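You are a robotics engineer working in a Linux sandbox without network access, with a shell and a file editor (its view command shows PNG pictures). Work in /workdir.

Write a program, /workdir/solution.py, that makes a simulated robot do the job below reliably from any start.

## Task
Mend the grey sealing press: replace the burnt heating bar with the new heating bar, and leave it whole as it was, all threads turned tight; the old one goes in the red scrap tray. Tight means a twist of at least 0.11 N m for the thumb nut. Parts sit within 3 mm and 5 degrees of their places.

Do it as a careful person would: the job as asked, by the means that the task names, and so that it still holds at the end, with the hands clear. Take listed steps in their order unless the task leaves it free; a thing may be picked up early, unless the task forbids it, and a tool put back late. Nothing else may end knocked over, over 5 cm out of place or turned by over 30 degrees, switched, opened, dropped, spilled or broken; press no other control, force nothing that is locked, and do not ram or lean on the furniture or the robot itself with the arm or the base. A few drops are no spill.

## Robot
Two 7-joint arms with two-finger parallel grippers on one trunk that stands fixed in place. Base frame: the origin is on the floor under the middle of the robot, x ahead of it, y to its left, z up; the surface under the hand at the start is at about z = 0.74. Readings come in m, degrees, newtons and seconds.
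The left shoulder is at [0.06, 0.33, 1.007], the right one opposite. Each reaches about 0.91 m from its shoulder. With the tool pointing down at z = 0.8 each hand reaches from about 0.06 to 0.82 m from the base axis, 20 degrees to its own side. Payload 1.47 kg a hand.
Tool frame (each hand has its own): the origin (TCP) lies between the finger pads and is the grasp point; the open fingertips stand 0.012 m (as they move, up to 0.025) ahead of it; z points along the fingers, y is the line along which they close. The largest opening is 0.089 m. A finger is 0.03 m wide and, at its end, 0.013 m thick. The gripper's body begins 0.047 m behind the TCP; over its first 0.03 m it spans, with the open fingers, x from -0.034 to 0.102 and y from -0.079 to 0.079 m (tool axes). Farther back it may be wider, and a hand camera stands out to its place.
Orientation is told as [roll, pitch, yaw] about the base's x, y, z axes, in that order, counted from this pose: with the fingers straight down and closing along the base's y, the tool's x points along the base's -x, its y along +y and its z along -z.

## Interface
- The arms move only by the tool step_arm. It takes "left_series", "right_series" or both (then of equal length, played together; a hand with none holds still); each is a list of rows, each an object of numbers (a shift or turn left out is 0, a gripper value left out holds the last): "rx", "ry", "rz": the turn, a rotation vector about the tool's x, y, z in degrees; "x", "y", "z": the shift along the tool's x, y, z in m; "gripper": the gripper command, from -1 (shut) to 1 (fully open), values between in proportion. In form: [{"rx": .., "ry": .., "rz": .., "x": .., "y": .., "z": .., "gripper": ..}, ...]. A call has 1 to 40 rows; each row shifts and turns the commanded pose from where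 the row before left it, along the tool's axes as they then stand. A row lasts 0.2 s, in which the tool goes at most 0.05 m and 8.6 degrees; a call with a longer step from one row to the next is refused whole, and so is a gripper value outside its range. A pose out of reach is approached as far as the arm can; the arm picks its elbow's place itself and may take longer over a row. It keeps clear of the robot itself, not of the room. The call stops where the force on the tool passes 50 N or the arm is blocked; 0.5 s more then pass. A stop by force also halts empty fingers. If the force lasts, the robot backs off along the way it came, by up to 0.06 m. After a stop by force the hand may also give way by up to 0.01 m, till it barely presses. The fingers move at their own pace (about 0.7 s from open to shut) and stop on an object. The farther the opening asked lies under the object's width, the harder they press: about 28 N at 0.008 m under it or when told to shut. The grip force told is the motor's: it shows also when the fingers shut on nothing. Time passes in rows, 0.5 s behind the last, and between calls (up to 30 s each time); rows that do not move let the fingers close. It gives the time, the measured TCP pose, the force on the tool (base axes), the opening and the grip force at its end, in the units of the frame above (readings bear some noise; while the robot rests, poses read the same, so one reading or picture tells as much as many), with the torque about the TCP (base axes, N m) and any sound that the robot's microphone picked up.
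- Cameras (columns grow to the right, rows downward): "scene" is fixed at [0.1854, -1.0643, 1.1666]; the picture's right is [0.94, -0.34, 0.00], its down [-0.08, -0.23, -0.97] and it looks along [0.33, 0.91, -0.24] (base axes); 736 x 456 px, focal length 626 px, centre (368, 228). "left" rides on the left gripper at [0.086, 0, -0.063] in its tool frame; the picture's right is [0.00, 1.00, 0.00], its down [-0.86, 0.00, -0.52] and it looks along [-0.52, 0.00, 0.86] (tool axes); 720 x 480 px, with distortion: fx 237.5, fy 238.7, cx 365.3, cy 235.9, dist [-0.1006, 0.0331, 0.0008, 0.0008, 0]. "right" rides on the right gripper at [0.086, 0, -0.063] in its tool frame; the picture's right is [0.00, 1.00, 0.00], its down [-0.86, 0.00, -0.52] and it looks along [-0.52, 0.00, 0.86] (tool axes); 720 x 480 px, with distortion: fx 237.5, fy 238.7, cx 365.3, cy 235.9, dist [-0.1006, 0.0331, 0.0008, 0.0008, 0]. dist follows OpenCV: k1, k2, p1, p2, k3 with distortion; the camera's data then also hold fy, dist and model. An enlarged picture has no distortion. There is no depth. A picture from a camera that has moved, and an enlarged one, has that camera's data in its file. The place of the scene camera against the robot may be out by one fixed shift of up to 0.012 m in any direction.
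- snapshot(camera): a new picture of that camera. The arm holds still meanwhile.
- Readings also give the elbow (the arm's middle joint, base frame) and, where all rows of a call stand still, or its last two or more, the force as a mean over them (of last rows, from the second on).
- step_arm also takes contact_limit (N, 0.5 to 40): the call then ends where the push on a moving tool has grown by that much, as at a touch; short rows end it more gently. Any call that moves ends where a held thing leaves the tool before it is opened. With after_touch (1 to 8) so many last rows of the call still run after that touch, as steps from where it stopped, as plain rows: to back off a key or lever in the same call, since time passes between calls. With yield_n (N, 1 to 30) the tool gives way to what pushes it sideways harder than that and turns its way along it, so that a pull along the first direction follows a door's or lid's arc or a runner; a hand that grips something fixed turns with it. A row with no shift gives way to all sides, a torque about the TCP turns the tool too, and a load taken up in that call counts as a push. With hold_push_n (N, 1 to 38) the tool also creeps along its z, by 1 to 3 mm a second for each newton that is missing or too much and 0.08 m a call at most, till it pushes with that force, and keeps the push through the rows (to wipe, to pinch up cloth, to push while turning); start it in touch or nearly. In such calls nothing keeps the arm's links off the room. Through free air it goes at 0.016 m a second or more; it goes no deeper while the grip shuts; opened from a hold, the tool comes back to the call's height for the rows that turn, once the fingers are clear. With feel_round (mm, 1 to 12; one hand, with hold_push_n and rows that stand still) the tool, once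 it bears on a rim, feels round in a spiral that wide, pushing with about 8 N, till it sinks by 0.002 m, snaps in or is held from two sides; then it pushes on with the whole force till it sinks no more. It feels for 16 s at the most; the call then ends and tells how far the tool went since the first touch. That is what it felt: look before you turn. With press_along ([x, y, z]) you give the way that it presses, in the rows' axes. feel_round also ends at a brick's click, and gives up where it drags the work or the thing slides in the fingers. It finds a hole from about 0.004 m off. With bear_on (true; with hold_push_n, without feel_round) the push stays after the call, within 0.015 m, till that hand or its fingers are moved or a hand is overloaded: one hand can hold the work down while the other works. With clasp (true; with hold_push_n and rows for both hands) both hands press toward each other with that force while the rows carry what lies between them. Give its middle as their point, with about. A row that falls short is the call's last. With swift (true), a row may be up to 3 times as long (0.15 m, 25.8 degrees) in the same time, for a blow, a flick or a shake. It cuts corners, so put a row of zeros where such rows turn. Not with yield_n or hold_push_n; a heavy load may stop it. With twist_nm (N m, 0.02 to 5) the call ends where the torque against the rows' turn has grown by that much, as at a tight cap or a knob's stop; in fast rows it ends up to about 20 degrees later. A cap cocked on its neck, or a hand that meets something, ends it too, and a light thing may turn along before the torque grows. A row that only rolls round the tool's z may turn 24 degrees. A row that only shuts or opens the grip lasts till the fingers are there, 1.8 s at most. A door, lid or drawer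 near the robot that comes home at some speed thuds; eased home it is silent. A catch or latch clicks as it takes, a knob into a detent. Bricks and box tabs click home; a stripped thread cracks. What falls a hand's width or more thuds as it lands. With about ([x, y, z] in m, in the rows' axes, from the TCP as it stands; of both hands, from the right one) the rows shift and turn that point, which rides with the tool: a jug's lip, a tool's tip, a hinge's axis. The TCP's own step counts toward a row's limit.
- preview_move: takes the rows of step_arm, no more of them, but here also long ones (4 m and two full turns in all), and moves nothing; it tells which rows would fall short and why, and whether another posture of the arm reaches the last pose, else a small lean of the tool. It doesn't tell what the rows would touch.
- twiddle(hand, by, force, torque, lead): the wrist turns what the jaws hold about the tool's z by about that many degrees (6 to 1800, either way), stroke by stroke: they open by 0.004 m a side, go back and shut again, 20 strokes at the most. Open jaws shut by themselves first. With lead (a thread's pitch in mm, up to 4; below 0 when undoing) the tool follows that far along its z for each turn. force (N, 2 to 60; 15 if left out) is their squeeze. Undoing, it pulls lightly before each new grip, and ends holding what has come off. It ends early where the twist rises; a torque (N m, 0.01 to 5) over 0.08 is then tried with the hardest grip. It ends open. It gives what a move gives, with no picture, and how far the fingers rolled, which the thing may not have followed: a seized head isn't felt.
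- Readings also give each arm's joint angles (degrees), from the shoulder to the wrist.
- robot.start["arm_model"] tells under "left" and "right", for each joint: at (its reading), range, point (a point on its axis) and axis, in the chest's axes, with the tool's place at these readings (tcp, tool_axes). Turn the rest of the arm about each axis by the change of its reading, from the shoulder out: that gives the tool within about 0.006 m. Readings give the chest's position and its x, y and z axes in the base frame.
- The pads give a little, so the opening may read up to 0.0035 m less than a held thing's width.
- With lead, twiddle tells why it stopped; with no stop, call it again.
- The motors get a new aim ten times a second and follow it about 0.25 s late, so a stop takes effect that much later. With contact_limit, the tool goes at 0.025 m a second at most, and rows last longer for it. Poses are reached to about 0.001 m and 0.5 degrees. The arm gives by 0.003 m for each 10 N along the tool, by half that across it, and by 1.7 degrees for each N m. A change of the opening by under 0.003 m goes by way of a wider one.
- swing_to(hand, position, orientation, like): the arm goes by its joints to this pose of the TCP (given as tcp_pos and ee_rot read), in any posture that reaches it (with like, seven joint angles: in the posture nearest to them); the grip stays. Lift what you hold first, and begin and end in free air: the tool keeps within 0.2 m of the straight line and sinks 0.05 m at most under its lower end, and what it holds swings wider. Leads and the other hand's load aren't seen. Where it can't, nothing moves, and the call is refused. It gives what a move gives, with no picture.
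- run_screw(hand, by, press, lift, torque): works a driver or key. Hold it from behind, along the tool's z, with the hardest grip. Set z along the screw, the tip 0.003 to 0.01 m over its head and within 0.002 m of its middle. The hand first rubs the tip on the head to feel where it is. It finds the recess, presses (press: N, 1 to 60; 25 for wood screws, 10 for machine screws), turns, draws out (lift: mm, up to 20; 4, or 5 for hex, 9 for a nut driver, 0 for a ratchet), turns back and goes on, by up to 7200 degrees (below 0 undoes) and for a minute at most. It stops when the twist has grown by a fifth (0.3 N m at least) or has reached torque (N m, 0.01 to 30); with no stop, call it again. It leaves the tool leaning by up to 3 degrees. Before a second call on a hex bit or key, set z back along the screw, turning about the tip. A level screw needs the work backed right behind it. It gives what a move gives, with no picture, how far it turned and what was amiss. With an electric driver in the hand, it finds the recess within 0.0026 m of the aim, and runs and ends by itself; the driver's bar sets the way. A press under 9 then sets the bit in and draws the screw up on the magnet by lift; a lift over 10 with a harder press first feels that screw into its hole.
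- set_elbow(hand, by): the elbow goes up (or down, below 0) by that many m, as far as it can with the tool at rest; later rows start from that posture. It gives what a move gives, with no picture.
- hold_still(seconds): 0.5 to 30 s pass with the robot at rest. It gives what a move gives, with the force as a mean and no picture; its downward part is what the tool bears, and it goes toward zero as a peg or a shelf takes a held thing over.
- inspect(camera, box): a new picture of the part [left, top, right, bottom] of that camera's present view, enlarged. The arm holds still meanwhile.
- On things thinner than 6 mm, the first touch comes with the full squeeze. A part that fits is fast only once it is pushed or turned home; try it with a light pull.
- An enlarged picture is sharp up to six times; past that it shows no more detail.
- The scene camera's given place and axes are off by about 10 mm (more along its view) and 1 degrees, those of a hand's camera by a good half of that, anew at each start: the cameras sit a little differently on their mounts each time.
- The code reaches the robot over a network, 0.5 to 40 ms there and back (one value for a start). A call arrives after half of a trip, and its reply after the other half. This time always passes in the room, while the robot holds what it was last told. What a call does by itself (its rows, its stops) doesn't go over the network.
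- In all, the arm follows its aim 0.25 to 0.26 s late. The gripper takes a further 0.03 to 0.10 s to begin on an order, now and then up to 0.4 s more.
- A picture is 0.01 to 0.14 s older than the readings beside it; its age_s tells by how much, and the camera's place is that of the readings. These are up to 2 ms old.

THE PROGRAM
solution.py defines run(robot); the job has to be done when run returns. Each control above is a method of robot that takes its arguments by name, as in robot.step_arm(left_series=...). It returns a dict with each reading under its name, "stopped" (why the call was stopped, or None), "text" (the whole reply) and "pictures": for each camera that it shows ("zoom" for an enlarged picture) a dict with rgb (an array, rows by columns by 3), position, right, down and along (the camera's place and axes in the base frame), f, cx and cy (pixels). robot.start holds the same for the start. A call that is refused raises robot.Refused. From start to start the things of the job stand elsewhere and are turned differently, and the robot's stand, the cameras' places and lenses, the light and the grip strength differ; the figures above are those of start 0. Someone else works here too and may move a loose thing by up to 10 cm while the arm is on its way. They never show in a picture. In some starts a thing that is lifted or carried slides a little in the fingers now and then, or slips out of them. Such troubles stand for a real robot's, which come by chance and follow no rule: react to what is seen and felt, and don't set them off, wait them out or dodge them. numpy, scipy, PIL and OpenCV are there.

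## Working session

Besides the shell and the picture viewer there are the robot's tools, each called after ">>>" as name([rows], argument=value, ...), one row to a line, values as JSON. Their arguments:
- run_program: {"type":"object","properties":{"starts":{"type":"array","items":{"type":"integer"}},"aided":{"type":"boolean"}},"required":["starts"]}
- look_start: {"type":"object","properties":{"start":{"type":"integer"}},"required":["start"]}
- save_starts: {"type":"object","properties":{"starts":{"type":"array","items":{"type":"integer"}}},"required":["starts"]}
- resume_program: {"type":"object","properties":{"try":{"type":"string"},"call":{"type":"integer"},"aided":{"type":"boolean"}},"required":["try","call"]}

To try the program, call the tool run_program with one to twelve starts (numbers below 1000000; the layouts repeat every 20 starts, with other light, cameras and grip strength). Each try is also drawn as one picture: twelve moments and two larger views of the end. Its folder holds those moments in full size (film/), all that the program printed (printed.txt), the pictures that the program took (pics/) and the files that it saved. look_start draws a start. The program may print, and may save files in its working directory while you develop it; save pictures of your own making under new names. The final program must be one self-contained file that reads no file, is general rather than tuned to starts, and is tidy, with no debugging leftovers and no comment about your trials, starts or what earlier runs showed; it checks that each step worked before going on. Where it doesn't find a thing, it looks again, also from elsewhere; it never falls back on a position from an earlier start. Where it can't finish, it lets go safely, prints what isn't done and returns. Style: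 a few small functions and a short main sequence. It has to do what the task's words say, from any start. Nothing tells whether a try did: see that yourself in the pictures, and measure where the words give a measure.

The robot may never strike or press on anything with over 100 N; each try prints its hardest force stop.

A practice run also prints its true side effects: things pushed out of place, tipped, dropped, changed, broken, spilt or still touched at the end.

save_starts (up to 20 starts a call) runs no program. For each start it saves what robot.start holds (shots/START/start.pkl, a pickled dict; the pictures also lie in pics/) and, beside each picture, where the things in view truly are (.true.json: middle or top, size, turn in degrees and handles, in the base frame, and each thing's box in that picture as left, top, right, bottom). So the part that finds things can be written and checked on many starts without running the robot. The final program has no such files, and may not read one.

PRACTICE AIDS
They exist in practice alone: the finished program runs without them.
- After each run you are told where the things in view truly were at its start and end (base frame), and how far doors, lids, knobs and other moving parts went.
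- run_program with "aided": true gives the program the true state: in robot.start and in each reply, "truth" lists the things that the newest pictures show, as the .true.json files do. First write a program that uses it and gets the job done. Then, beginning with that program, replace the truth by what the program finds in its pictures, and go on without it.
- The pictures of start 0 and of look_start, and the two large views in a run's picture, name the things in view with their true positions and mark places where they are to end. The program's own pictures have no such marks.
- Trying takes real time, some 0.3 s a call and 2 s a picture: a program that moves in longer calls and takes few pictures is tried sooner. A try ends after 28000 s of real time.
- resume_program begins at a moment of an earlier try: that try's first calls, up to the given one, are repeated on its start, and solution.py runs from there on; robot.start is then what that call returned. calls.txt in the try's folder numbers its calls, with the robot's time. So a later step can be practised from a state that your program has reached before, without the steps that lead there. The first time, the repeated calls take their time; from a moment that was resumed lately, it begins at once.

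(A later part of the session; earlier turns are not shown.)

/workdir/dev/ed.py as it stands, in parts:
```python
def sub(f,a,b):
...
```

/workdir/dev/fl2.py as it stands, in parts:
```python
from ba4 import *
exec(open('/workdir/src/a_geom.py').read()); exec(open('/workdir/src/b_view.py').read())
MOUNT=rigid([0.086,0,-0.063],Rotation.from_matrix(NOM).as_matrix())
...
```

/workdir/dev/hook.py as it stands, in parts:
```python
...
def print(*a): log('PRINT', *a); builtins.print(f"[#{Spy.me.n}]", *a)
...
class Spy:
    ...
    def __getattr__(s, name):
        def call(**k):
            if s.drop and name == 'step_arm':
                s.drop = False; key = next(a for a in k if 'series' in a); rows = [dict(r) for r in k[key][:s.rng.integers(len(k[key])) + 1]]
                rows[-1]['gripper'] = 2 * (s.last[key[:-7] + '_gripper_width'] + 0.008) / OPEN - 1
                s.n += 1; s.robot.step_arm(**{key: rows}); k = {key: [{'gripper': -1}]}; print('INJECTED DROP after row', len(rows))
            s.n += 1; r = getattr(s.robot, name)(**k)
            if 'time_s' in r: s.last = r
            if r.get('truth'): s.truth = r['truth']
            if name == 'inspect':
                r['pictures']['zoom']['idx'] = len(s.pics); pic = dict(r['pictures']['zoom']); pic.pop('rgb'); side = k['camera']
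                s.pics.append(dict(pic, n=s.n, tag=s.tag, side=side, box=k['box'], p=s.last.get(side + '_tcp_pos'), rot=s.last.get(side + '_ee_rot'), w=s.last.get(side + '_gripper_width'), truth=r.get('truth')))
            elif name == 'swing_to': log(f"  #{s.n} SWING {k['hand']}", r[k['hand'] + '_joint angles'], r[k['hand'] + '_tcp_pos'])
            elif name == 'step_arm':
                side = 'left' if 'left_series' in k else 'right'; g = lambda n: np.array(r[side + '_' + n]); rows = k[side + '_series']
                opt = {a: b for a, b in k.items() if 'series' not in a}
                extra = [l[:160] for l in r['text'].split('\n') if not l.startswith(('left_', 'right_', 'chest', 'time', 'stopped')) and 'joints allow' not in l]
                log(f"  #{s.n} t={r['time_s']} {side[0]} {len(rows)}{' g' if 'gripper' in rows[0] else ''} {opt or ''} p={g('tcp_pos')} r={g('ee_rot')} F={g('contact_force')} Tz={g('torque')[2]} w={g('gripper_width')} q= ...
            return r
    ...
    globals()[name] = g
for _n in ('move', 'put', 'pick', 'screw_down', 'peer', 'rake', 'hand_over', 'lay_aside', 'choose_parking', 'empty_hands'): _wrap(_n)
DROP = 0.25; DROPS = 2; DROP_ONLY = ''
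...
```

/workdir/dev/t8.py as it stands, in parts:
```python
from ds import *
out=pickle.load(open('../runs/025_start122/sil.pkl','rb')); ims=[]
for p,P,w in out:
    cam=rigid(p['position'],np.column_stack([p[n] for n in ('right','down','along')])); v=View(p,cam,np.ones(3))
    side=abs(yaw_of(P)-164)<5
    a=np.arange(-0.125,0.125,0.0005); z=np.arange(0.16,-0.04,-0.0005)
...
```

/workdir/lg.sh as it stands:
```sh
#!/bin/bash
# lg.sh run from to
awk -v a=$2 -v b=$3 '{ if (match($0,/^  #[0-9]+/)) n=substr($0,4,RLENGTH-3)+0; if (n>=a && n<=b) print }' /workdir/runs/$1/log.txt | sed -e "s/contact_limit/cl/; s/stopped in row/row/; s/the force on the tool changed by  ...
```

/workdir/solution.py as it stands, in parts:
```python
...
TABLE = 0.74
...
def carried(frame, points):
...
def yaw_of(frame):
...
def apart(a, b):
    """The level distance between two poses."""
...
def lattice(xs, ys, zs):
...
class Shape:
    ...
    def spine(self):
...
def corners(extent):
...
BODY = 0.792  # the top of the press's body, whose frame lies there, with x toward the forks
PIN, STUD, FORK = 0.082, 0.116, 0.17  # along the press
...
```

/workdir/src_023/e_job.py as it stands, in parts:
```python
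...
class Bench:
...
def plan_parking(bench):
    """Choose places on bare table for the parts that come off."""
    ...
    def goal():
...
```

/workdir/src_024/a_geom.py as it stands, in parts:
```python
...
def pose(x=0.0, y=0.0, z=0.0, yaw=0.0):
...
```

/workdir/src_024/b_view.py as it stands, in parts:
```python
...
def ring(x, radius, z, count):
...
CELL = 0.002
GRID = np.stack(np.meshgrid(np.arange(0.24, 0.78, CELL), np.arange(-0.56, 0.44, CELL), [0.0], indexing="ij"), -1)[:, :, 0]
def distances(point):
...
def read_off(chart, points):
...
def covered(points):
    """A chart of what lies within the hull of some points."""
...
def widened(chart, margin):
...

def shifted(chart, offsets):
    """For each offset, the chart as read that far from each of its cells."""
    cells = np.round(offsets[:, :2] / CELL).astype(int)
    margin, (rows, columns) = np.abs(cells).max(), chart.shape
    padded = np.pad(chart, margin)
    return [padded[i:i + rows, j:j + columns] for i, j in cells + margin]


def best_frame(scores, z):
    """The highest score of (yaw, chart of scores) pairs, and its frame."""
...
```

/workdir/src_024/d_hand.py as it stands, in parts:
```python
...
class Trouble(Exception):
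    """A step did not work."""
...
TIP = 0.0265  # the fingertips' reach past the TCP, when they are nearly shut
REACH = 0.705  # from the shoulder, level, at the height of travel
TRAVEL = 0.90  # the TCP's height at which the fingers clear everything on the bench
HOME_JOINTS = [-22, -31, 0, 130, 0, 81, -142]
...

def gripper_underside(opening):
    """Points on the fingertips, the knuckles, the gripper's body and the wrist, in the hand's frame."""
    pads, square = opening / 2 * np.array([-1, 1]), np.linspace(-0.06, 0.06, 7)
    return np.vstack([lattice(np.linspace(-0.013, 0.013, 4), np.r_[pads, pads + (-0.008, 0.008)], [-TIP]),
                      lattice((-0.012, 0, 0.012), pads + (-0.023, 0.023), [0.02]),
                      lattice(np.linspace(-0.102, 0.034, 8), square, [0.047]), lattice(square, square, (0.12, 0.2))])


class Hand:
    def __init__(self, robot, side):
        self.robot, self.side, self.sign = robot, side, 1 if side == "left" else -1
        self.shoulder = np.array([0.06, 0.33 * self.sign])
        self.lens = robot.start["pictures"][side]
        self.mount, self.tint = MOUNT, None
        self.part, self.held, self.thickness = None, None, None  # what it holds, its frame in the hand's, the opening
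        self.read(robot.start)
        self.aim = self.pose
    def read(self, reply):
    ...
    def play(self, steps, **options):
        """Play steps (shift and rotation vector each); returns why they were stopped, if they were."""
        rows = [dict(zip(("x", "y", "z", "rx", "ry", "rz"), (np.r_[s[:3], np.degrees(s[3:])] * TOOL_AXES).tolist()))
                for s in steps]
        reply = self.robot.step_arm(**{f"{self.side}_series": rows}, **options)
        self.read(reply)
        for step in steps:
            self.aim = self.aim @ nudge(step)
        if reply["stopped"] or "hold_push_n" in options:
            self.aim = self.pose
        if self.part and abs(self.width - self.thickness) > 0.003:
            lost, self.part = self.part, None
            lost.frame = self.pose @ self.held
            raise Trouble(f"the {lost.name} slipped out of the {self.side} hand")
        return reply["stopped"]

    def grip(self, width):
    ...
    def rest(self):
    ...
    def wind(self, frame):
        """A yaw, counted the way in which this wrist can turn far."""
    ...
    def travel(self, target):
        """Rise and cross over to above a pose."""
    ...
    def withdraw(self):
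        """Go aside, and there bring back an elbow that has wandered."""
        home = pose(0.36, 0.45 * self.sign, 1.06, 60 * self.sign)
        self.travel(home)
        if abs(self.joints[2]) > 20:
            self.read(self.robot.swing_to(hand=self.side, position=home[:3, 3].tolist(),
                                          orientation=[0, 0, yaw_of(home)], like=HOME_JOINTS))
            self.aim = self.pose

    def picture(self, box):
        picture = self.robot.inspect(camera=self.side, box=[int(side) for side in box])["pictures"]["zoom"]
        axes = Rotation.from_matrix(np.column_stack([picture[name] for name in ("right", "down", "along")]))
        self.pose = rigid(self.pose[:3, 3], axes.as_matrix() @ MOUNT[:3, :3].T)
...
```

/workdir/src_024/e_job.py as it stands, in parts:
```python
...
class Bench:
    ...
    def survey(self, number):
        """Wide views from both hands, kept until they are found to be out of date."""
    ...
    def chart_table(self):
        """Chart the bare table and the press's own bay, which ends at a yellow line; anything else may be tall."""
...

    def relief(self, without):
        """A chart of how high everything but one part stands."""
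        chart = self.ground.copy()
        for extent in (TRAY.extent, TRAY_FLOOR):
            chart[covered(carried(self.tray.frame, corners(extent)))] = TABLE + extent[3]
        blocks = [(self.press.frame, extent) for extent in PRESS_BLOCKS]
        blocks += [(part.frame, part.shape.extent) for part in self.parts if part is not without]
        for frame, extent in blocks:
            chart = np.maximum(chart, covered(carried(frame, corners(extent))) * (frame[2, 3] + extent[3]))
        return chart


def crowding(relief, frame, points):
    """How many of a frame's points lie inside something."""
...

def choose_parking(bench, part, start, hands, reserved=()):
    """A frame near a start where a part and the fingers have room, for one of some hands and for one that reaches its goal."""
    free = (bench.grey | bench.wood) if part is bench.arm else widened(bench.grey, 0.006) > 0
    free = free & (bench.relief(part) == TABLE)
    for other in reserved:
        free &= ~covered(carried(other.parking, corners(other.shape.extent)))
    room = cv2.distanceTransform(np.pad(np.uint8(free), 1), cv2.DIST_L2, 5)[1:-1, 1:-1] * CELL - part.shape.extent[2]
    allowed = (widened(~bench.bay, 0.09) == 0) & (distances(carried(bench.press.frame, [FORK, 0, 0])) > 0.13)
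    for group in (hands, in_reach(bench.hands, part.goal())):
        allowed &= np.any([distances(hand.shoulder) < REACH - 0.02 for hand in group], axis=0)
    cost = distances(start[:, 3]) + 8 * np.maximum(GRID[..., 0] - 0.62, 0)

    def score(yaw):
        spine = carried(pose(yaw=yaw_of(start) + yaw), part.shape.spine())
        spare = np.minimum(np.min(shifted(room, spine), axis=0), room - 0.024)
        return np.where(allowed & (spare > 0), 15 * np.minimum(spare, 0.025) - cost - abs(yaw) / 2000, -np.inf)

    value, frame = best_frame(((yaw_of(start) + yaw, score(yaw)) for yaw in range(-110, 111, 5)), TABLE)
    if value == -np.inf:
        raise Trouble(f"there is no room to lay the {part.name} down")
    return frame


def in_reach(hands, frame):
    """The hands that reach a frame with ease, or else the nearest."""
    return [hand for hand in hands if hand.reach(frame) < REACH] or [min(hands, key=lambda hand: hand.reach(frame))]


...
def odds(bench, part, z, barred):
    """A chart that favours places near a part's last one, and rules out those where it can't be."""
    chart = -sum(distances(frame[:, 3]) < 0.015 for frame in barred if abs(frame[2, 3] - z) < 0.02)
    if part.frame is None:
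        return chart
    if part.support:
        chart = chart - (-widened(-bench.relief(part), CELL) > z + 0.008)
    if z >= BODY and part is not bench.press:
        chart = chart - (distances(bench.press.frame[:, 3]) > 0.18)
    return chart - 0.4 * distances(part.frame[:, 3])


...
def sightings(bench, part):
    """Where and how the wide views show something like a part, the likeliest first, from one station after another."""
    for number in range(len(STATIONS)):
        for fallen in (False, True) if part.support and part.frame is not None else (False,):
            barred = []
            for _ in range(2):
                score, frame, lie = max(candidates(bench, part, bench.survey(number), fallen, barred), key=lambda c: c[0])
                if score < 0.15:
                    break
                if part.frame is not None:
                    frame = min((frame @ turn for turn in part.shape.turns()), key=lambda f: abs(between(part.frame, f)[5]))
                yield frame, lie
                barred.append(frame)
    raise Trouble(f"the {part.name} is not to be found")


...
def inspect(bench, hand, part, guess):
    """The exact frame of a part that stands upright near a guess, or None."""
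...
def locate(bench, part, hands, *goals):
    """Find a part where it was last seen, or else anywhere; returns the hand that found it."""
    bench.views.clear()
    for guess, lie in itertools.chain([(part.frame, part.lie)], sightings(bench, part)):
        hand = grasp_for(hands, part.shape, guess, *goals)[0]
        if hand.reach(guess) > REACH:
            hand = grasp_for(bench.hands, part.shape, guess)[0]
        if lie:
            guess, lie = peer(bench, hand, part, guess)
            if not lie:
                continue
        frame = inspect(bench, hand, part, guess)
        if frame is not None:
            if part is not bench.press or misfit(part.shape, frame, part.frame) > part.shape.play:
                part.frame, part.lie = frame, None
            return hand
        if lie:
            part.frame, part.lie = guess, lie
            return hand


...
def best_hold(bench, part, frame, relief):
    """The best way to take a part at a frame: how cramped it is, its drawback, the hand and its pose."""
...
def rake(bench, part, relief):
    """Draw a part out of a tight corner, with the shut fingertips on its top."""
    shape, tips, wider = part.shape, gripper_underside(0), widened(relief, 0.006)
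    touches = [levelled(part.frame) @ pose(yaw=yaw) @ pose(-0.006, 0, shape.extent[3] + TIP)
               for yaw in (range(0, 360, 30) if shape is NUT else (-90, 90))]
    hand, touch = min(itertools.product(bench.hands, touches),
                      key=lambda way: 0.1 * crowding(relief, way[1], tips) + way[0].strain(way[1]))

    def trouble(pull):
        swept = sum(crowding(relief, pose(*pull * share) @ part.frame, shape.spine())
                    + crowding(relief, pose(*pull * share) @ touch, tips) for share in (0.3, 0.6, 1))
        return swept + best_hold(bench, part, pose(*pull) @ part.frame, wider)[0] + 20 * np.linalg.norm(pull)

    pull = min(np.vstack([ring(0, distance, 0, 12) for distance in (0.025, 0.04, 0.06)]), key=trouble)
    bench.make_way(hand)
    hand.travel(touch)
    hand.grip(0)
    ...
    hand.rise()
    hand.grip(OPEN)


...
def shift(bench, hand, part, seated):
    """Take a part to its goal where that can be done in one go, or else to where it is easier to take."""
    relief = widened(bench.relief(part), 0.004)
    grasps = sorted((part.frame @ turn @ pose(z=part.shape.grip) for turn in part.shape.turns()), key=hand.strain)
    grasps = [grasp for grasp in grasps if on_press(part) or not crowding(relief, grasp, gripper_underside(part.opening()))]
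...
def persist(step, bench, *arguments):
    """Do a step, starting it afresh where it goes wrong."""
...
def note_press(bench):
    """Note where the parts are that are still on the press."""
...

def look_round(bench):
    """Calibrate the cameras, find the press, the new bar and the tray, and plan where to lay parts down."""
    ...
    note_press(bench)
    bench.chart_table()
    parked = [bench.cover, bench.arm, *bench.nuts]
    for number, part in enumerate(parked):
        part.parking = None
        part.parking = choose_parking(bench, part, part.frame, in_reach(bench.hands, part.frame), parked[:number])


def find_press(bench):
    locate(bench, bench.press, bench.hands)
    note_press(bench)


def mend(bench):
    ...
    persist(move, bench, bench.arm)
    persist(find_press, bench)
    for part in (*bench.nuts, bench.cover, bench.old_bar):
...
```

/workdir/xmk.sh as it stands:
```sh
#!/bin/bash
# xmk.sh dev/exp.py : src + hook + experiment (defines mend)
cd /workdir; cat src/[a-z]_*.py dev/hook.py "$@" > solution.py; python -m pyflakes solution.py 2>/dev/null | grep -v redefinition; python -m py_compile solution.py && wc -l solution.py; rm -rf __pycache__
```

View /workdir/m.png

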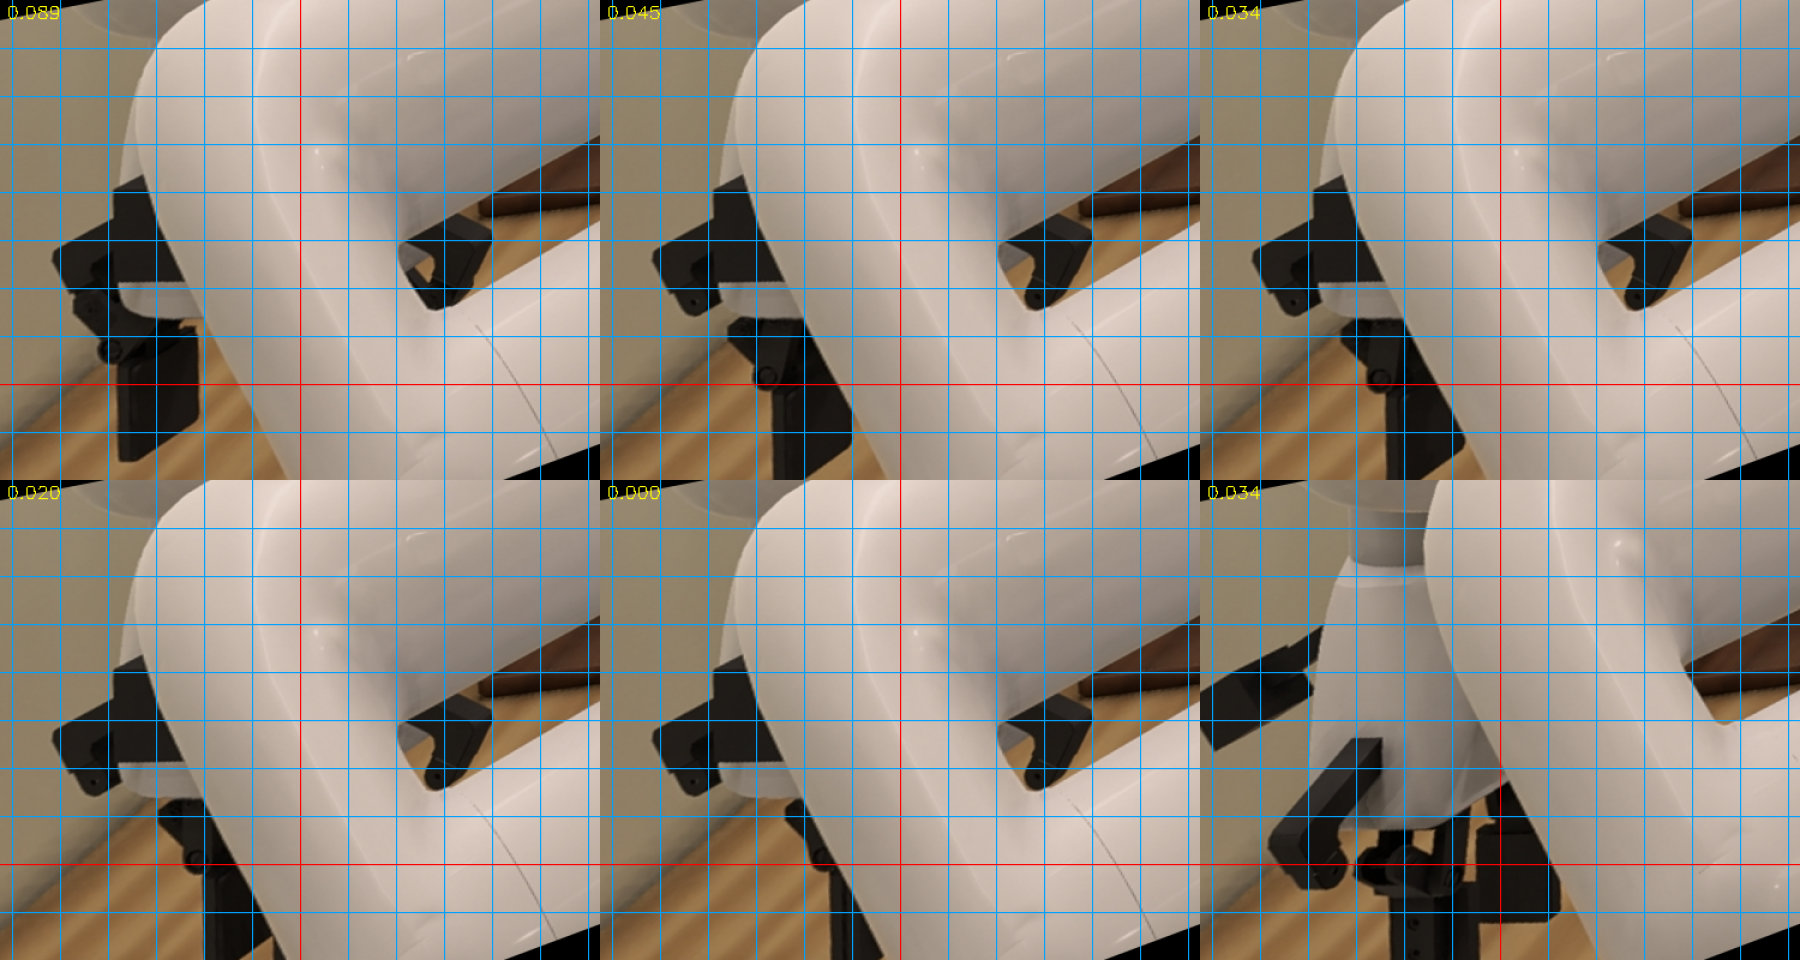

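```bash
cd /workdir; cat > dev/x4.py <<'E'

def run(robot):
    s = Spy(robot)
    L, R = Hand(s, 'left'), Hand(s, 'right')
    cam = s.start['pictures']['scene']; out = []; print(cam['position'])
    d = np.array(cam['position']) - [0.62, -0.3, 1]; y0 = np.degrees(np.arctan2(d[1], d[0]))
    for yaw, widths in ((y0, (0.089, 0.056, 0.045, 0.034, 0.02, 0)), (y0 - 90, (0.034,))):
        at = pose(0.62, -0.3, cam['position'][2] - 0.03, yaw); R.travel(at); R.rest()
        v = R.pose[:3, 3] + [0, 0, 0.06] - cam['position']; u, w = cam['cx'] + cam['f'] * v @ cam['right'] / (v @ cam['along']), cam['cy'] + cam['f'] * v @ cam['down'] / (v @ cam['along'])
        for width in widths:
            R.grip(width); R.rest()
            p = robot.inspect(camera='scene', box=[int(u - 120), max(0, int(w - 90)), int(u + 120), int(w + 90)])['pictures']['zoom']; out.append((p, R.pose, R.width))
    pickle.dump(out, open('sil.pkl', 'wb'))
E
./xmk.sh dev/x4.py; ./lg.sh 024_start130 652 657 200; ./lg.sh 024_start130 506 513 200
```

```text
1321 solution.py
 #652 t=883.4 l 11 {'cl': 10} p=[0.445 0.1109 0.7916] r=[-0.1 -0.2 90.1] F=[0.8 -0.5 -0.1] Tz=0.0 w=0.0451 q=[7.2 13.4 22.1] 
 #653 t=884.1 l 1 p=[0.4451 0.111 0.7919] r=[-0.1 -0.2 90.1] F=[0.3 0.5 -0.1] Tz=0.03 w=0.0451 q=[7.2 13.4 22.1] 
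 #654 t=885.5 l 1 p=[0.4471 0.1085 0.792] r=[0.2 0.2 90.1] F=[-0.3 -0.3 -0.6] Tz=0.0 w=0.0451 q=[7. 13.8 22.3] 
 #655 t=887.7 l 7 {'cl': 6} p=[0.4459 0.1076 0.7696] r=[0. 0.2 90.2] F=[-0.3 0.5 1.2] Tz=0.01 w=0.0451 q=[8.1 17.1 21.] STOP row 7 (left hand): force
 #656 t=888.4 l 1 p=[0.4465 0.107 0.7714] r=[0.1 0.2 90.1] F=[0.2 -0.1 0.] Tz=-0.01 w=0.0451 q=[8. 17. 21.2] 
 #657 t=889.3 l 1 g p=[0.4478 0.1069 0.7748] r=[-0.1 0.1 90.2] F=[-1.3 -0.6 3.2] Tz=0.1 w=0.0224 q=[8.1 16.6 21.2] STOP row 1 (left hand): the force on the tool passed its limit at 50 N (the readings 
 #506 t=665.1 l 11 {'cl': 10} p=[0.4492 0.0421 0.791] r=[0. 0. 89.7] F=[-0.1 -0.6 0.] Tz=0.04 w=0.0457 q=[13.4 20.2 23.3] 
 #507 t=665.8 l 1 p=[0.4492 0.0422 0.791] r=[-0.1 0.1 89.7] F=[-0.4 1. -0.4] Tz=0.01 w=0.0457 q=[13.4 20.2 23.3] 
 #508 t=666.5 l 1 p=[0.4492 0.0422 0.7911] r=[-0.1 0.1 89.7] F=[-0.3 0. 0.3] Tz=0.01 w=0.0457 q=[13.4 20.2 23.3] 
 #509 t=667.5 l 1 p=[0.4501 0.042 0.793] r=[0.3 -0.1 89.7] F=[0.3 0. -0.8] Tz=-0.02 w=0.0457 q=[13.3 20.2 23.4] 
 #510 t=669.7 l 7 {'cl': 6} p=[0.4484 0.0414 0.77] r=[0.2 -0.2 89.8] F=[-0.8 0.4 1.6] Tz=0.02 w=0.0457 q=[14.5 23.2 22.] STOP row 7 (left hand): force
 #511 t=670.4 l 1 p=[0.449 0.0415 0.7712] r=[0.3 -0.2 89.7] F=[0.7 -0.4 -0.8] Tz=0.03 w=0.0457 q=[14.3 23.1 22.1] 
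 #512 t=671.5 l 1 g p=[0.4499 0.0406 0.7752] r=[-0.2 -0.1 89.7] F=[-1.4 1.7 7.6] Tz=-0.1 w=0.023 q=[14.4 22.6 22.2] 
 #513 t=673.5 l 7 {'cl': 14} p=[0.4497 0.0415 0.7924] r=[0.1 -0.1 89.7] F=[-0.3 0.4 -0.5] Tz=-0.02 w=0.023 q=[13.4 20.2 23.3] 
STEP lay_aside #513 t=673.5 ['left', 'cloth cover [449.8 61.8 740.] [-0. -0. 89.6]']
STEP choose_parking #513 t=673.5 ['cloth cover [449.8 61.8 740.] [-0. -0. 89.6]', '[448.4 62.6 756.8] [0. 0. 89.6]']
PARK [462. 36. 740.] [0. 0. 89.6]
STEP put #513 t=673.5 ['left', '[462. 36. 740.] [0. 0. 89.6]']
```

>>> run_program(starts=[0], aided=true)

```text
start 0: the program ran to its end; ended at 27 s after 25 calls; force stops 0; side effects: none; picture: runs/026_start0/film.png
truly, at the start (base frame, m): grey press body middle [0.619, 0.068, 0.789], turned -82.0 degrees; new heating bar middle [0.484, 0.02, 0.756], turned -79.0 degrees; cloth cover middle [0.626, 0.049, 0.798], turned -82.0 degrees; press arm middle [0.624, 0.064, 0.827], turned -82.0 degrees; thumb nut middle [0.609, 0.164, 0.803], turned -82.0 degrees; thumb nut middle [0.643, -0.066, 0.803], turned -82.0 degrees; scrap tray top [0.567, -0.23, 0.744], turned 178.0 degrees; yellow sample cone middle [0.437, 0.315, 0.806], turned -90.0 degrees; blue sample cone middle [0.513, 0.315, 0.806], turned -90.0 degrees; red sample cone middle [0.589, 0.315, 0.806], turned -90.0 degrees; cone carrier middle [0.551, 0.315, 0.782], turned -90.0 degrees; green sample cone middle [0.665, 0.315, 0.806], turned -90.0 degrees; red scrap tray middle [0.567, -0.23, 0.751], turned 178.0 degrees; card rest middle [0.484, 0.02, 0.746], turned -79.0 degrees; toothpick pot middle [0.426, 0.47, 0.769], turned -90.0 degrees; stand plinth middle [0.587, 0.53, 0.752], turned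 -90.0 degrees
truly, at the end (base frame, m): grey press body middle [0.619, 0.068, 0.789], turned -82.0 degrees; new heating bar middle [0.484, 0.02, 0.756], turned -79.0 degrees; cloth cover middle [0.626, 0.049, 0.798], turned -82.0 degrees; press arm middle [0.624, 0.064, 0.827], turned -82.0 degrees; thumb nut middle [0.609, 0.164, 0.803], turned -82.0 degrees; thumb nut middle [0.643, -0.066, 0.803], turned -82.0 degrees; scrap tray top [0.567, -0.23, 0.744], turned 178.0 degrees; yellow sample cone middle [0.437, 0.315, 0.806], turned -90.0 degrees; blue sample cone middle [0.513, 0.315, 0.806], turned -90.0 degrees; red sample cone middle [0.589, 0.315, 0.806], turned -90.0 degrees; cone carrier middle [0.551, 0.315, 0.782], turned -90.0 degrees; green sample cone middle [0.665, 0.315, 0.806], turned -90.0 degrees; toothpick pot middle [0.426, 0.47, 0.769], turned -90.0 degrees; card rest middle [0.484, 0.02, 0.746], turned -79.0 degrees; red scrap tray middle [0.567, -0.23, 0.751], turned 178.0 degrees; stand plinth middle [0.587, 0.53, 0.752], turned -90.0 degrees
[#0] [ 0.1854 -1.0643  1.1666]
```

```bash
cd /workdir/dev; sed -i "s/025_start122/026_start0/; s/side=abs(yaw_of(P)-164)<5/side=len(ims)==6/" t8.py; python t8.py
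```

```text
(no output)
```

View /workdir/m.png

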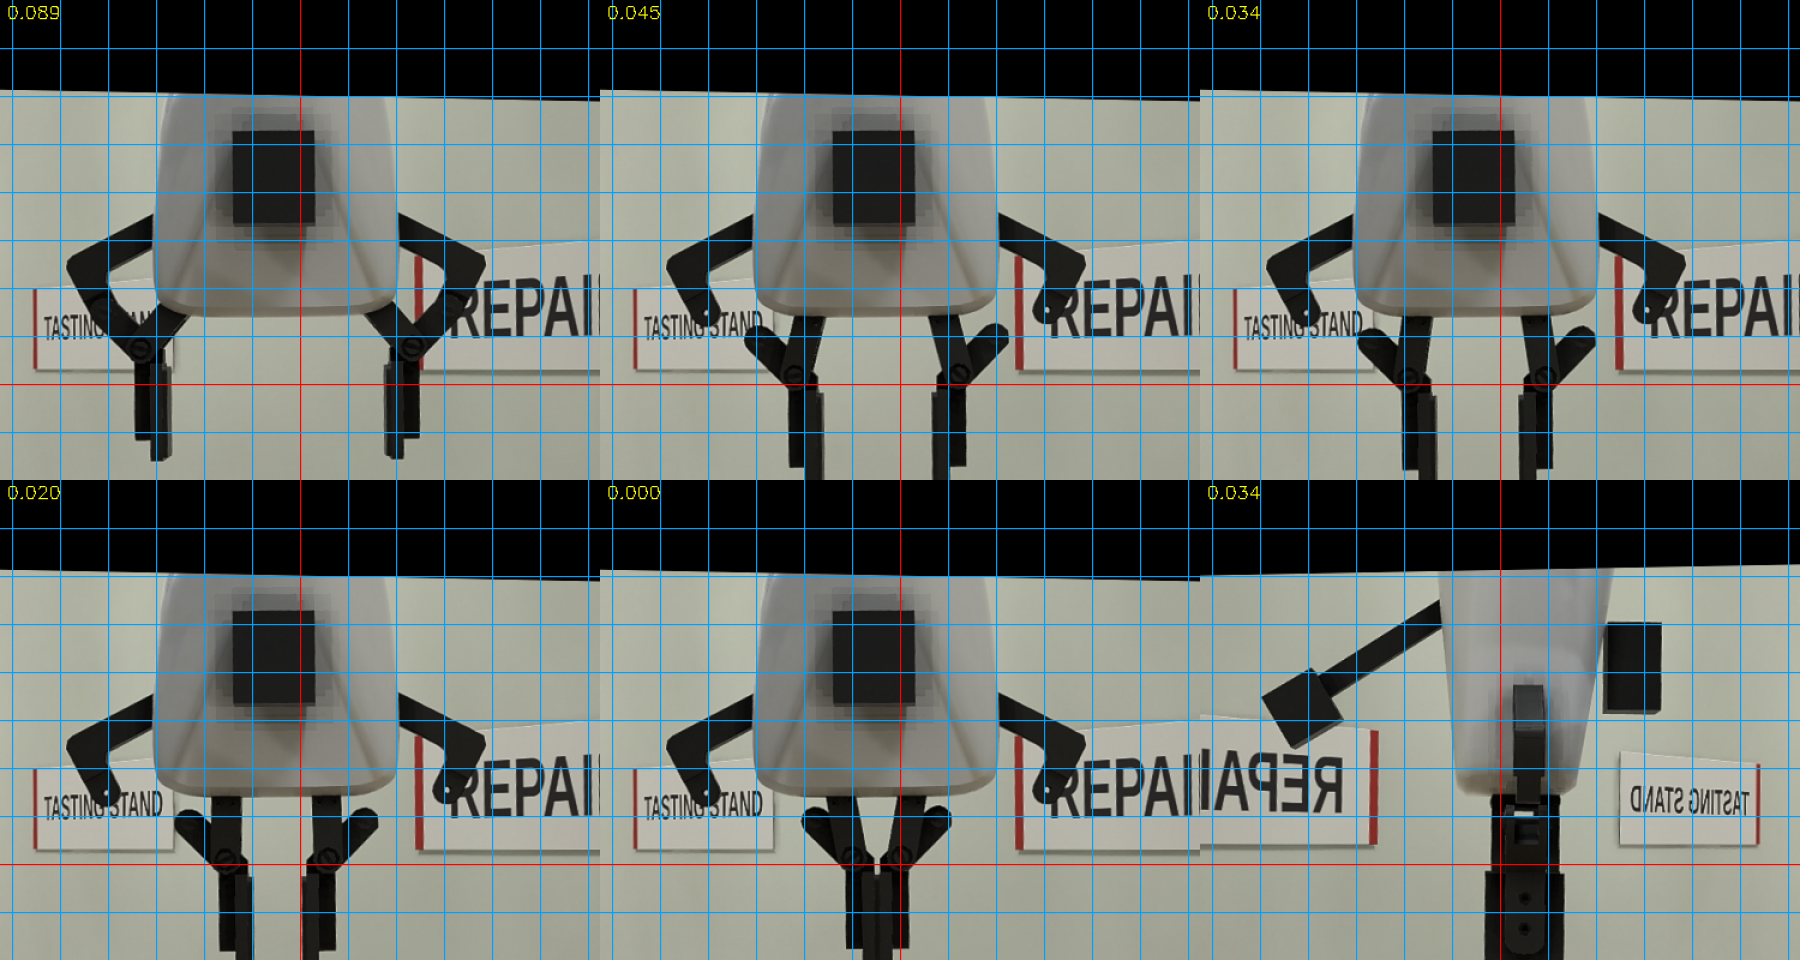

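```bash
cd /workdir; for r in 120 130 129 128; do echo $r; grep -A1 -h " 7 {'contact_limit': 6}" runs/024_start$r/log.txt | grep -v '^--' | awk '{printf "%s%s", $0, (NR%2? " || ":"\n")}' | sed -e "s/t=[0-9.]* //g; s/7 {'contact_limit': 6}//; s/Tz=[-0-9.]*//g; s/stopped in.*asked[^|]*//; s/  */ /g" | grep " 0\.7[67][0-9]* *\] r" | cut -c1-220 | head -9; done
```

```text
120
 #414 l p=[0.5153 0.1129 0.7656] r=[ 0.1 -0.4 97.5] F=[-0.5 -0.3 -0.5] w=0.0335 q=[-4. 28.8 30.1] || #415 l 1 g p=[0.5154 0.1133 0.7655] r=[ 0.1 -0.4 97.5] F=[0.4 0.1 0.3] w=0.0138 q=[-4.1 28.8 30.1] 
 #454 l p=[0.5155 0.1115 0.7666] r=[-0.1 0. 97.3] F=[-0.5 -0.3 0. ] w=0.0336 q=[-5.2 29. 31.4] || #455 l 1 g p=[0.5155 0.1115 0.7666] r=[-0.1 0. 97.3] F=[ 0.6 0.7 -0.5] w=0.014 q=[-5.3 29. 31.4] 
 #529 r p=[0.5227 0.1232 0.7736] r=[ 0. -0.1 97.5] F=[-0.5 -0.3 -0.2] w=0.0337 q=[40.1 47.8 5.9] STOP || PRINT the fingers met something on their way down; trying again
 #564 r p=[0.5229 0.1229 0.7736] r=[ 0. -0.1 97.5] F=[-0.3 -0.6 0.5] w=0.0334 q=[40.1 47.8 5.8] STOP || PRINT the fingers met something on their way down; trying again
 #600 r p=[0.5226 0.1231 0.7732] r=[-0.3 -0.1 97.6] F=[-0.4 -0.8 0.8] w=0.0341 q=[41. 47.6 4.7] STOP || PRINT The press is not mended: the fingers met something on their way down.
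130
 #282 l p=[0.4518 0.0772 0.7726] r=[-0.1 0.1 80.1] F=[-0.4 -0.2 -0.5] w=0.0419 q=[17.5 19.1 15. ] || #283 l 1 g p=[0.4532 0.0768 0.7754] r=[-0.2 0. 79.8] F=[1.3 0.8 3.6] w=0.0225 q=[17.4 18.9 15.1] 
 #407 l p=[0.3774 0.1925 0.7791] r=[-0.1 0. 76.7] F=[ 0.1 -0.1 -1.1] w=0.0336 q=[ 3.3 -0.4 20.3] || #408 l 1 g p=[0.3773 0.1926 0.7791] r=[-0.1 0. 76.7] F=[0.6 1. 0.1] w=0.0139 q=[ 3.3 -0.5 20.3] 
 #510 l p=[0.4484 0.0414 0.77 ] r=[ 0.2 -0.2 89.8] F=[-0.8 0.4 1.6] w=0.0457 q=[14.5 23.2 22. ] STOP || #511 l 1 p=[0.449 0.0415 0.7712] r=[ 0.3 -0.2 89.7] F=[ 0.7 -0.4 -0.8] w=0.0457 q=[14.3 23.1 22.1] 
 #655 l p=[0.4459 0.1076 0.7696] r=[ 0. 0.2 90.2] F=[-0.3 0.5 1.2] w=0.0451 q=[ 8.1 17.1 21. ] STOP || #656 l 1 p=[0.4465 0.107 0.7714] r=[ 0.1 0.2 90.1] F=[ 0.2 -0.1 0. ] w=0.0451 q=[ 8. 17. 21.2] 
 #750 l p=[0.4429 0.1026 0.7694] r=[ 0. 0. 90.9] F=[-0.9 0. 0.8] w=0.0455 q=[ 9.2 17.2 20.8] STOP || #751 l 1 p=[0.4435 0.1032 0.7715] r=[ 0.2 0. 90.9] F=[ 0.4 -0.4 -0.2] w=0.0455 q=[ 8.9 16.9 21. ] ['stops so far: 1, th
 #903 l p=[0.4453 0.1074 0.77 ] r=[ 0. -0.2 91.1] F=[-0.3 1.5 1.1] w=0.0448 q=[ 6.4 17.4 22.9] STOP || #904 l 1 p=[0.4455 0.1071 0.7722] r=[ 0.1 -0.2 91.1] F=[ 0.2 0.8 -0.2] w=0.0448 q=[ 6.2 17.1 23.1] ['stops so far: 1,
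 #1201 l p=[0.4439 0.0412 0.7688] r=[-0.2 0.2 91.8] F=[0.3 0.5 0.6] w=0.0453 q=[ 7.3 24. 29.3] STOP || #1202 l 1 p=[0.4454 0.0417 0.7707] r=[-0.1 0.2 91.8] F=[-0.3 -0.4 0.5] w=0.0453 q=[ 7.1 23.9 29.5] ['stops so far: 1,
 #1333 l p=[0.4479 0.1095 0.7697] r=[ 0.2 0.2 -88.2] F=[-1.3 -0.2 0.4] w=0.0455 q=[-89.2 -33. 119.7] STOP || #1334 l 1 p=[0.4482 0.1096 0.7718] r=[ 0. 0.1 -88.3] F=[-0.1 -1.2 0.7] w=0.0455 q=[-88.9 -32.8 119.3] ['stops s
 #1495 l p=[0.4478 0.1064 0.7696] r=[-0.6 0.2 92.9] F=[-0.7 0.3 0.9] w=0.0447 q=[ 0.6 18.4 28.3] STOP || #1496 l 1 p=[0.4478 0.1068 0.7716] r=[-0.2 -0.1 92.9] F=[-0.4 0.1 -0.1] w=0.0447 q=[ 0.4 18.3 28.6] ['stops so far:
129
 #359 l p=[0.4059 0.1314 0.7714] r=[-0.1 0.3 60. ] F=[-0.6 0. -0.2] w=0.0421 q=[29.5 9.1 0.3] || #360 l 1 g p=[0.4058 0.1314 0.7714] r=[-0.1 0.3 60. ] F=[-0.7 0. -0.7] w=0.0227 q=[29.5 9.1 0.3] 
 #444 r p=[ 0.5604 -0.1011 0.7895] r=[ 0. 0. -78.8] F=[-0.1 0. -1.2] w=0.0244 q=[-5. 33.6 32.7] || #445 r 17 {'contact_limit': 4} p=[ 0.5593 -0.1005 0.7682] r=[ 0. 0. -78.8] F=[ 0.2 -0.1 0. ] w=0.0244 q=[-4. 35.8 31.2] S
 #531 l p=[0.4581 0.2227 0.7791] r=[ 0. 0.1 101.3] F=[0.7 0.2 0.5] w=0.0336 q=[ 4.4 10. 10.3] || #532 l 1 g p=[0.458 0.2227 0.779 ] r=[ 0.1 0.1 101.3] F=[-0.2 -0.5 -0.7] w=0.0139 q=[ 4.4 10. 10.3] 
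 #1158 l p=[0.539 0.0585 0.7748] r=[ 0. -0.9 112.4] F=[-0.9 0.6 0.1] w=0.0284 q=[-9.5 41. 44.5] STOP || #1159 l 1 p=[0.539 0.0587 0.7762] r=[ 0.2 -0.9 112.4] F=[-2.3 -0.6 -0.7] w=0.0283 q=[-9.7 41. 44.7] 
128
 #308 l p=[ 0.5258 -0.0389 0.7888] r=[ 0.2 0. 95. ] F=[ 0. -0.2 -1.2] w=0.0247 q=[32.2 36.4 7.2] || #309 l 17 {'contact_limit': 4} p=[ 0.5266 -0.0392 0.7682] r=[ 0.2 0.1 95. ] F=[ 0.1 0.1 -0.3] w=0.0247 q=[32.2 38.6 7.1]
 #400 l p=[0.4338 0.2852 0.7786] r=[ 0. 0.2 67.1] F=[-0.5 -0.3 0.2] w=0.0342 q=[-32.9 5.9 38.5] || #401 l 1 g p=[0.4337 0.2851 0.7786] r=[ 0. -0.3 67.1] F=[-0.3 0.3 -0.5] w=0.014 q=[-32.6 5.8 38.4] 
 #449 l p=[ 0.5247 -0.0371 0.7679] r=[-0.1 0. 94.7] F=[-0.2 -0.2 -0.3] w=0.0449 q=[11.3 43.4 32.5] || #450 l 1 g p=[ 0.5252 -0.0369 0.7682] r=[ 0. 0.3 95.1] F=[-0.1 -0.4 1.8] w=0.0251 q=[11. 43.3 32.5] 
 #574 l p=[ 0.5225 -0.0199 0.7695] r=[-0.2 0.1 97.1] F=[-0.3 -0.8 0.1] w=0.0449 q=[-0.4 46.6 45. ] STOP || #575 l 1 p=[ 0.5229 -0.0199 0.7711] r=[-0.1 0.2 97.1] F=[0.6 0.7 0.3] w=0.0449 q=[-0.5 46.5 45.1] 
 #630 r p=[ 0.5967 -0.1471 0.7709] r=[ 0.1 -0.2 -75. ] F=[-0.2 -0.3 -0.2] w=0.042 q=[ 1.9 35.1 18.8] || #631 r 1 g p=[ 0.5966 -0.1471 0.7708] r=[ 0.1 -0.2 -75. ] F=[-0.1 0.2 0. ] w=0.0222 q=[ 1.9 35.1 18.8] 
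 #771 l p=[0.4337 0.1679 0.7712] r=[-0.1 0. 75.1] F=[-0.1 0.3 0.6] w=0.0425 q=[-96.7 -20.2 123.1] || #772 l 1 g p=[0.4336 0.1679 0.7712] r=[-0.1 0. 75.1] F=[-0.1 -0.6 0.4] w=0.0224 q=[-96.7 -20.2 123.1] 
 #909 r p=[ 0.5973 -0.2622 0.7733] r=[ 0. -0.2 174.7] F=[-0.1 0.4 0.4] w=0.0509 q=[-18. 32.7 27.1] || #910 r 1 g p=[ 0.5976 -0.2623 0.773 ] r=[ 0. -0.2 174.8] F=[-1.9 0.4 -0.5] w=0.0307 q=[-18. 32.8 27.1] 
```

```bash
cd /workdir/dev; python - <<'E'
from ed import sub
s=open('../src/d_hand.py').read()
a=s.index('def gripper_underside'); b=s.index('class Hand')
s=s[:a]+'''def gripper_underside(opening):
    """Points on the fingertips, the fingers' links, the gripper's body, its camera and the wrist, in the hand's frame."""
    along, pad = np.linspace(-0.015, 0.015, 4), opening / 2
    half = np.vstack([lattice(along, (pad, pad + 0.007), [-TIP]), lattice(along, [pad + 0.014], [-0.017]),
                      lattice((-0.01, 0.01), np.linspace(0.03, KNUCKLE, 4), [0.012]),
                      lattice((-0.007, 0.007), (0.07, 0.088), [0.044]), lattice((-0.025, 0.025), (0.01, 0.03, 0.05), [0.047]),
                      lattice((-0.108, -0.09, -0.07, 0.057), [0.015], [0.066]), lattice(4 * along, (0.02, 0.06), (0.14, 0.2))])
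    return np.vstack([half, half * [1, -1, 1]])


'''+s[b:]
open('../src/d_hand.py','w').write(s)
sub('d_hand.py','''REACH = 0.705''','''KNUCKLE = 0.058  # how far the fingers' links stand out to each side, just above the TCP
REACH = 0.705''')
sub('d_hand.py','''            lost, self.part = self.part, None
''','''            lost, self.part, self.aim = self.part, None, self.pose
''')
sub('d_hand.py','''        if abs(self.joints[2]) > 20:
            self.read(self.robot.swing_to(hand=self.side, position=home[:3, 3].tolist(),
                                          orientation=[0, 0, yaw_of(home)], like=HOME_JOINTS))
            self.aim = self.pose
''','''        if abs(self.joints[2]) > 20:
            try:
                self.read(self.robot.swing_to(hand=self.side, position=home[:3, 3].tolist(),
                                              orientation=[0, 0, yaw_of(home)], like=HOME_JOINTS))
            except self.robot.Refused:
                self.read(self.robot.set_elbow(hand=self.side, by=-0.15))
            self.aim = self.pose
''')
sub('b_view.py','''def shifted(chart''','''def clearance(free):
    """A chart of how far it is to the nearest cell that is not free."""
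    return cv2.distanceTransform(np.pad(np.uint8(free), 1), cv2.DIST_L2, 5)[1:-1, 1:-1] * CELL


def shifted(chart''')
s=open('../src/e_job.py').read()
a=s.index('def choose_parking'); b=s.index('def in_reach')
s=s[:a]+'''def choose_parking(bench, part, start, hands, reserved=()):
    """A frame near a start where a part and the fingers have room, for one of some hands and for one that reaches its goal."""
    shape, relief = part.shape, bench.relief(part)
    free = (relief == TABLE) & ((bench.grey | bench.wood) if part is bench.arm else widened(bench.grey, 0.006) > 0)
    for other in reserved:
        free &= ~covered(carried(other.parking, corners(other.shape.extent)))
    room = clearance(free) - shape.extent[2]
    elbow_room = np.minimum(room - 0.024, clearance(relief < TABLE + 0.035) - KNUCKLE - 0.008)
    allowed = (widened(~bench.bay, 0.09) == 0) & (distances(carried(bench.press.frame, [FORK, 0, 0])) > 0.13)
    for group in (hands, in_reach(bench.hands, part.goal())):
        allowed &= np.any([distances(hand.shoulder) < REACH - 0.02 for hand in group], axis=0)
    cost = distances(start[:, 3]) + 8 * np.maximum(GRID[..., 0] - 0.62, 0)

    def score(turn):
        spare = np.minimum(np.min(shifted(room, carried(turn, shape.spine())), axis=0), elbow_room)
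        twist = max(abs(hand.wind(turn) - hand.wind(start)) for hand in hands)
        return np.where(allowed & (spare > 0), 15 * np.minimum(spare, 0.025) - cost - (twist / 400) ** 2, -np.inf)

    value, frame = best_frame(((yaw, score(pose(yaw=yaw))) for yaw in range(0, 360, 5)), TABLE)
    if value == -np.inf:
        raise Trouble(f"there is no room to lay the {part.name} down")
    return frame


'''+s[b:]
open('../src/e_job.py','w').write(s)
sub('e_job.py','''    chart = -sum(distances(frame[:, 3]) < 0.015 for frame in barred if abs(frame[2, 3] - z) < 0.02)
    if part.frame is None:
        return chart
    if part.support:
        chart = chart - (-widened(-bench.relief(part), CELL) > z + 0.008)
    if z >= BODY and part is not bench.press:
        chart = chart - (distances(bench.press.frame[:, 3]) > 0.18)
    return chart - 0.4 * distances(part.frame[:, 3])
''','''    chart = -sum(distances(frame[:, 3]) < 0.02 for frame in barred if abs(frame[2, 3] - z) < 0.02)
    if part.frame is None:
        return chart
    if part.support:
        relief = bench.relief(part)
        buried, afloat = -widened(-relief, CELL) > z + 0.008, widened(relief, part.shape.extent[1] / 2) < z - 0.02
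        chart = chart - (buried | afloat)
    return chart - 0.4 * distances(part.frame[:, 3])
''')
sub('e_job.py','''            barred = []
''','''            barred = bench.twins(part)
''')
sub('e_job.py','''    def relief(self, without):''','''    def twins(self, part):
        """The frames of the other parts that look the same."""
        return [other.frame for other in self.parts if other is not part and other.shape is part.shape and part.support]

    def relief(self, without):''')
sub('e_job.py','''        frame = inspect(bench, hand, part, guess)
        if frame is not None:
''','''        frame = inspect(bench, hand, part, guess)
        if any(apart(twin, guess if frame is None else frame) < 0.012 for twin in bench.twins(part)):
            continue
        if frame is not None:
''')
sub('e_job.py','''    shape, tips, wider = part.shape, gripper_underside(0), widened(relief, 0.006)
''','''    shape, tips, wider = part.shape, gripper_underside(0), widened(relief, part.shape.extent[2] - 0.004)
''')
sub('e_job.py','''        swept = sum(crowding(relief, pose(*pull * share) @ part.frame, shape.spine())
                    + crowding(relief, pose(*pull * share) @ touch, tips) for share in (0.3, 0.6, 1))
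        return swept + best_hold(bench, part, pose(*pull) @ part.frame, wider)[0] + 20 * np.linalg.norm(pull)

    pull = min(np.vstack([ring(0, distance, 0, 12) for distance in (0.025, 0.04, 0.06)]), key=trouble)
''','''        swept = sum(crowding(wider, pose(*pull * share) @ part.frame, shape.spine())
                    + crowding(relief, pose(*pull * share) @ touch, tips) for share in (0.25, 0.5, 0.75, 1))
        end = pose(*pull) @ part.frame
        return (swept / 4 + sum(min(best_hold(bench, part, end, chart)[0], 8) for chart in (relief, wider))
                + 20 * np.linalg.norm(pull) + 100 * (not read_off(table, end[None, :3, 3])[0]))

    table = clearance(bench.grey | bench.wood) > 0.02
    pull = min(np.vstack([ring(0, distance, 0, 16) for distance in (0.015, 0.03, 0.05, 0.08, 0.12)]), key=trouble)
''')
sub('e_job.py','''    relief = widened(bench.relief(part), 0.004)
    grasps = sorted''','''    relief = widened(bench.relief(part), CELL)
    grasps = sorted''')
sub('e_job.py','''    bench.chart_table()
    parked = [bench.cover, bench.arm, *bench.nuts]
    for number, part in enumerate(parked):
        part.parking = None
        part.parking = choose_parking(bench, part, part.frame, in_reach(bench.hands, part.frame), parked[:number])


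def find_press(bench):
    locate(bench, bench.press, bench.hands)
    note_press(bench)
''','''    bench.chart_table()
    plan_parking(bench, [bench.cover, bench.arm])


def look_again(bench):
    """With the arm off, measure where the press stands, and plan where to lay the other parts."""
    for part in (bench.tray, bench.press):
        locate(bench, part, bench.hands)
    note_press(bench)
    plan_parking(bench, [bench.cover, *bench.nuts])
''')
sub('e_job.py','persist(find_press, bench)','persist(look_again, bench)')
sub('e_job.py','''def look_round(bench):''','''def plan_parking(bench, parts):
    for number, part in enumerate(parts):
        part.parking = None
        part.parking = choose_parking(bench, part, part.frame, in_reach(bench.hands, part.frame), parts[:number])


def look_round(bench):''')
s=open('hook.py').read()
s=s.replace("k = {key: [{'gripper': -1}]}; print","k = {key: [{'gripper': -1}]}; print").replace("'hand_over', 'lay_aside', 'choose_parking', 'empty_hands'","'hand_over', 'lay_aside', 'choose_parking'")
open('hook.py','w').write(s)
E
cat > x5.py <<'E'

def mend(bench):
    look_round(bench)
    pickle.dump([(v.idx, v.camera, v.tint, v.hidden) for v in bench.survey(0)], open('sv.pkl', 'wb'))
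E
cd ..; ./xmk.sh dev/x5.py; sed -i 's/^def run(robot):\n    s = Spy/&/' solution.py
```

```text
1339 solution.py
```

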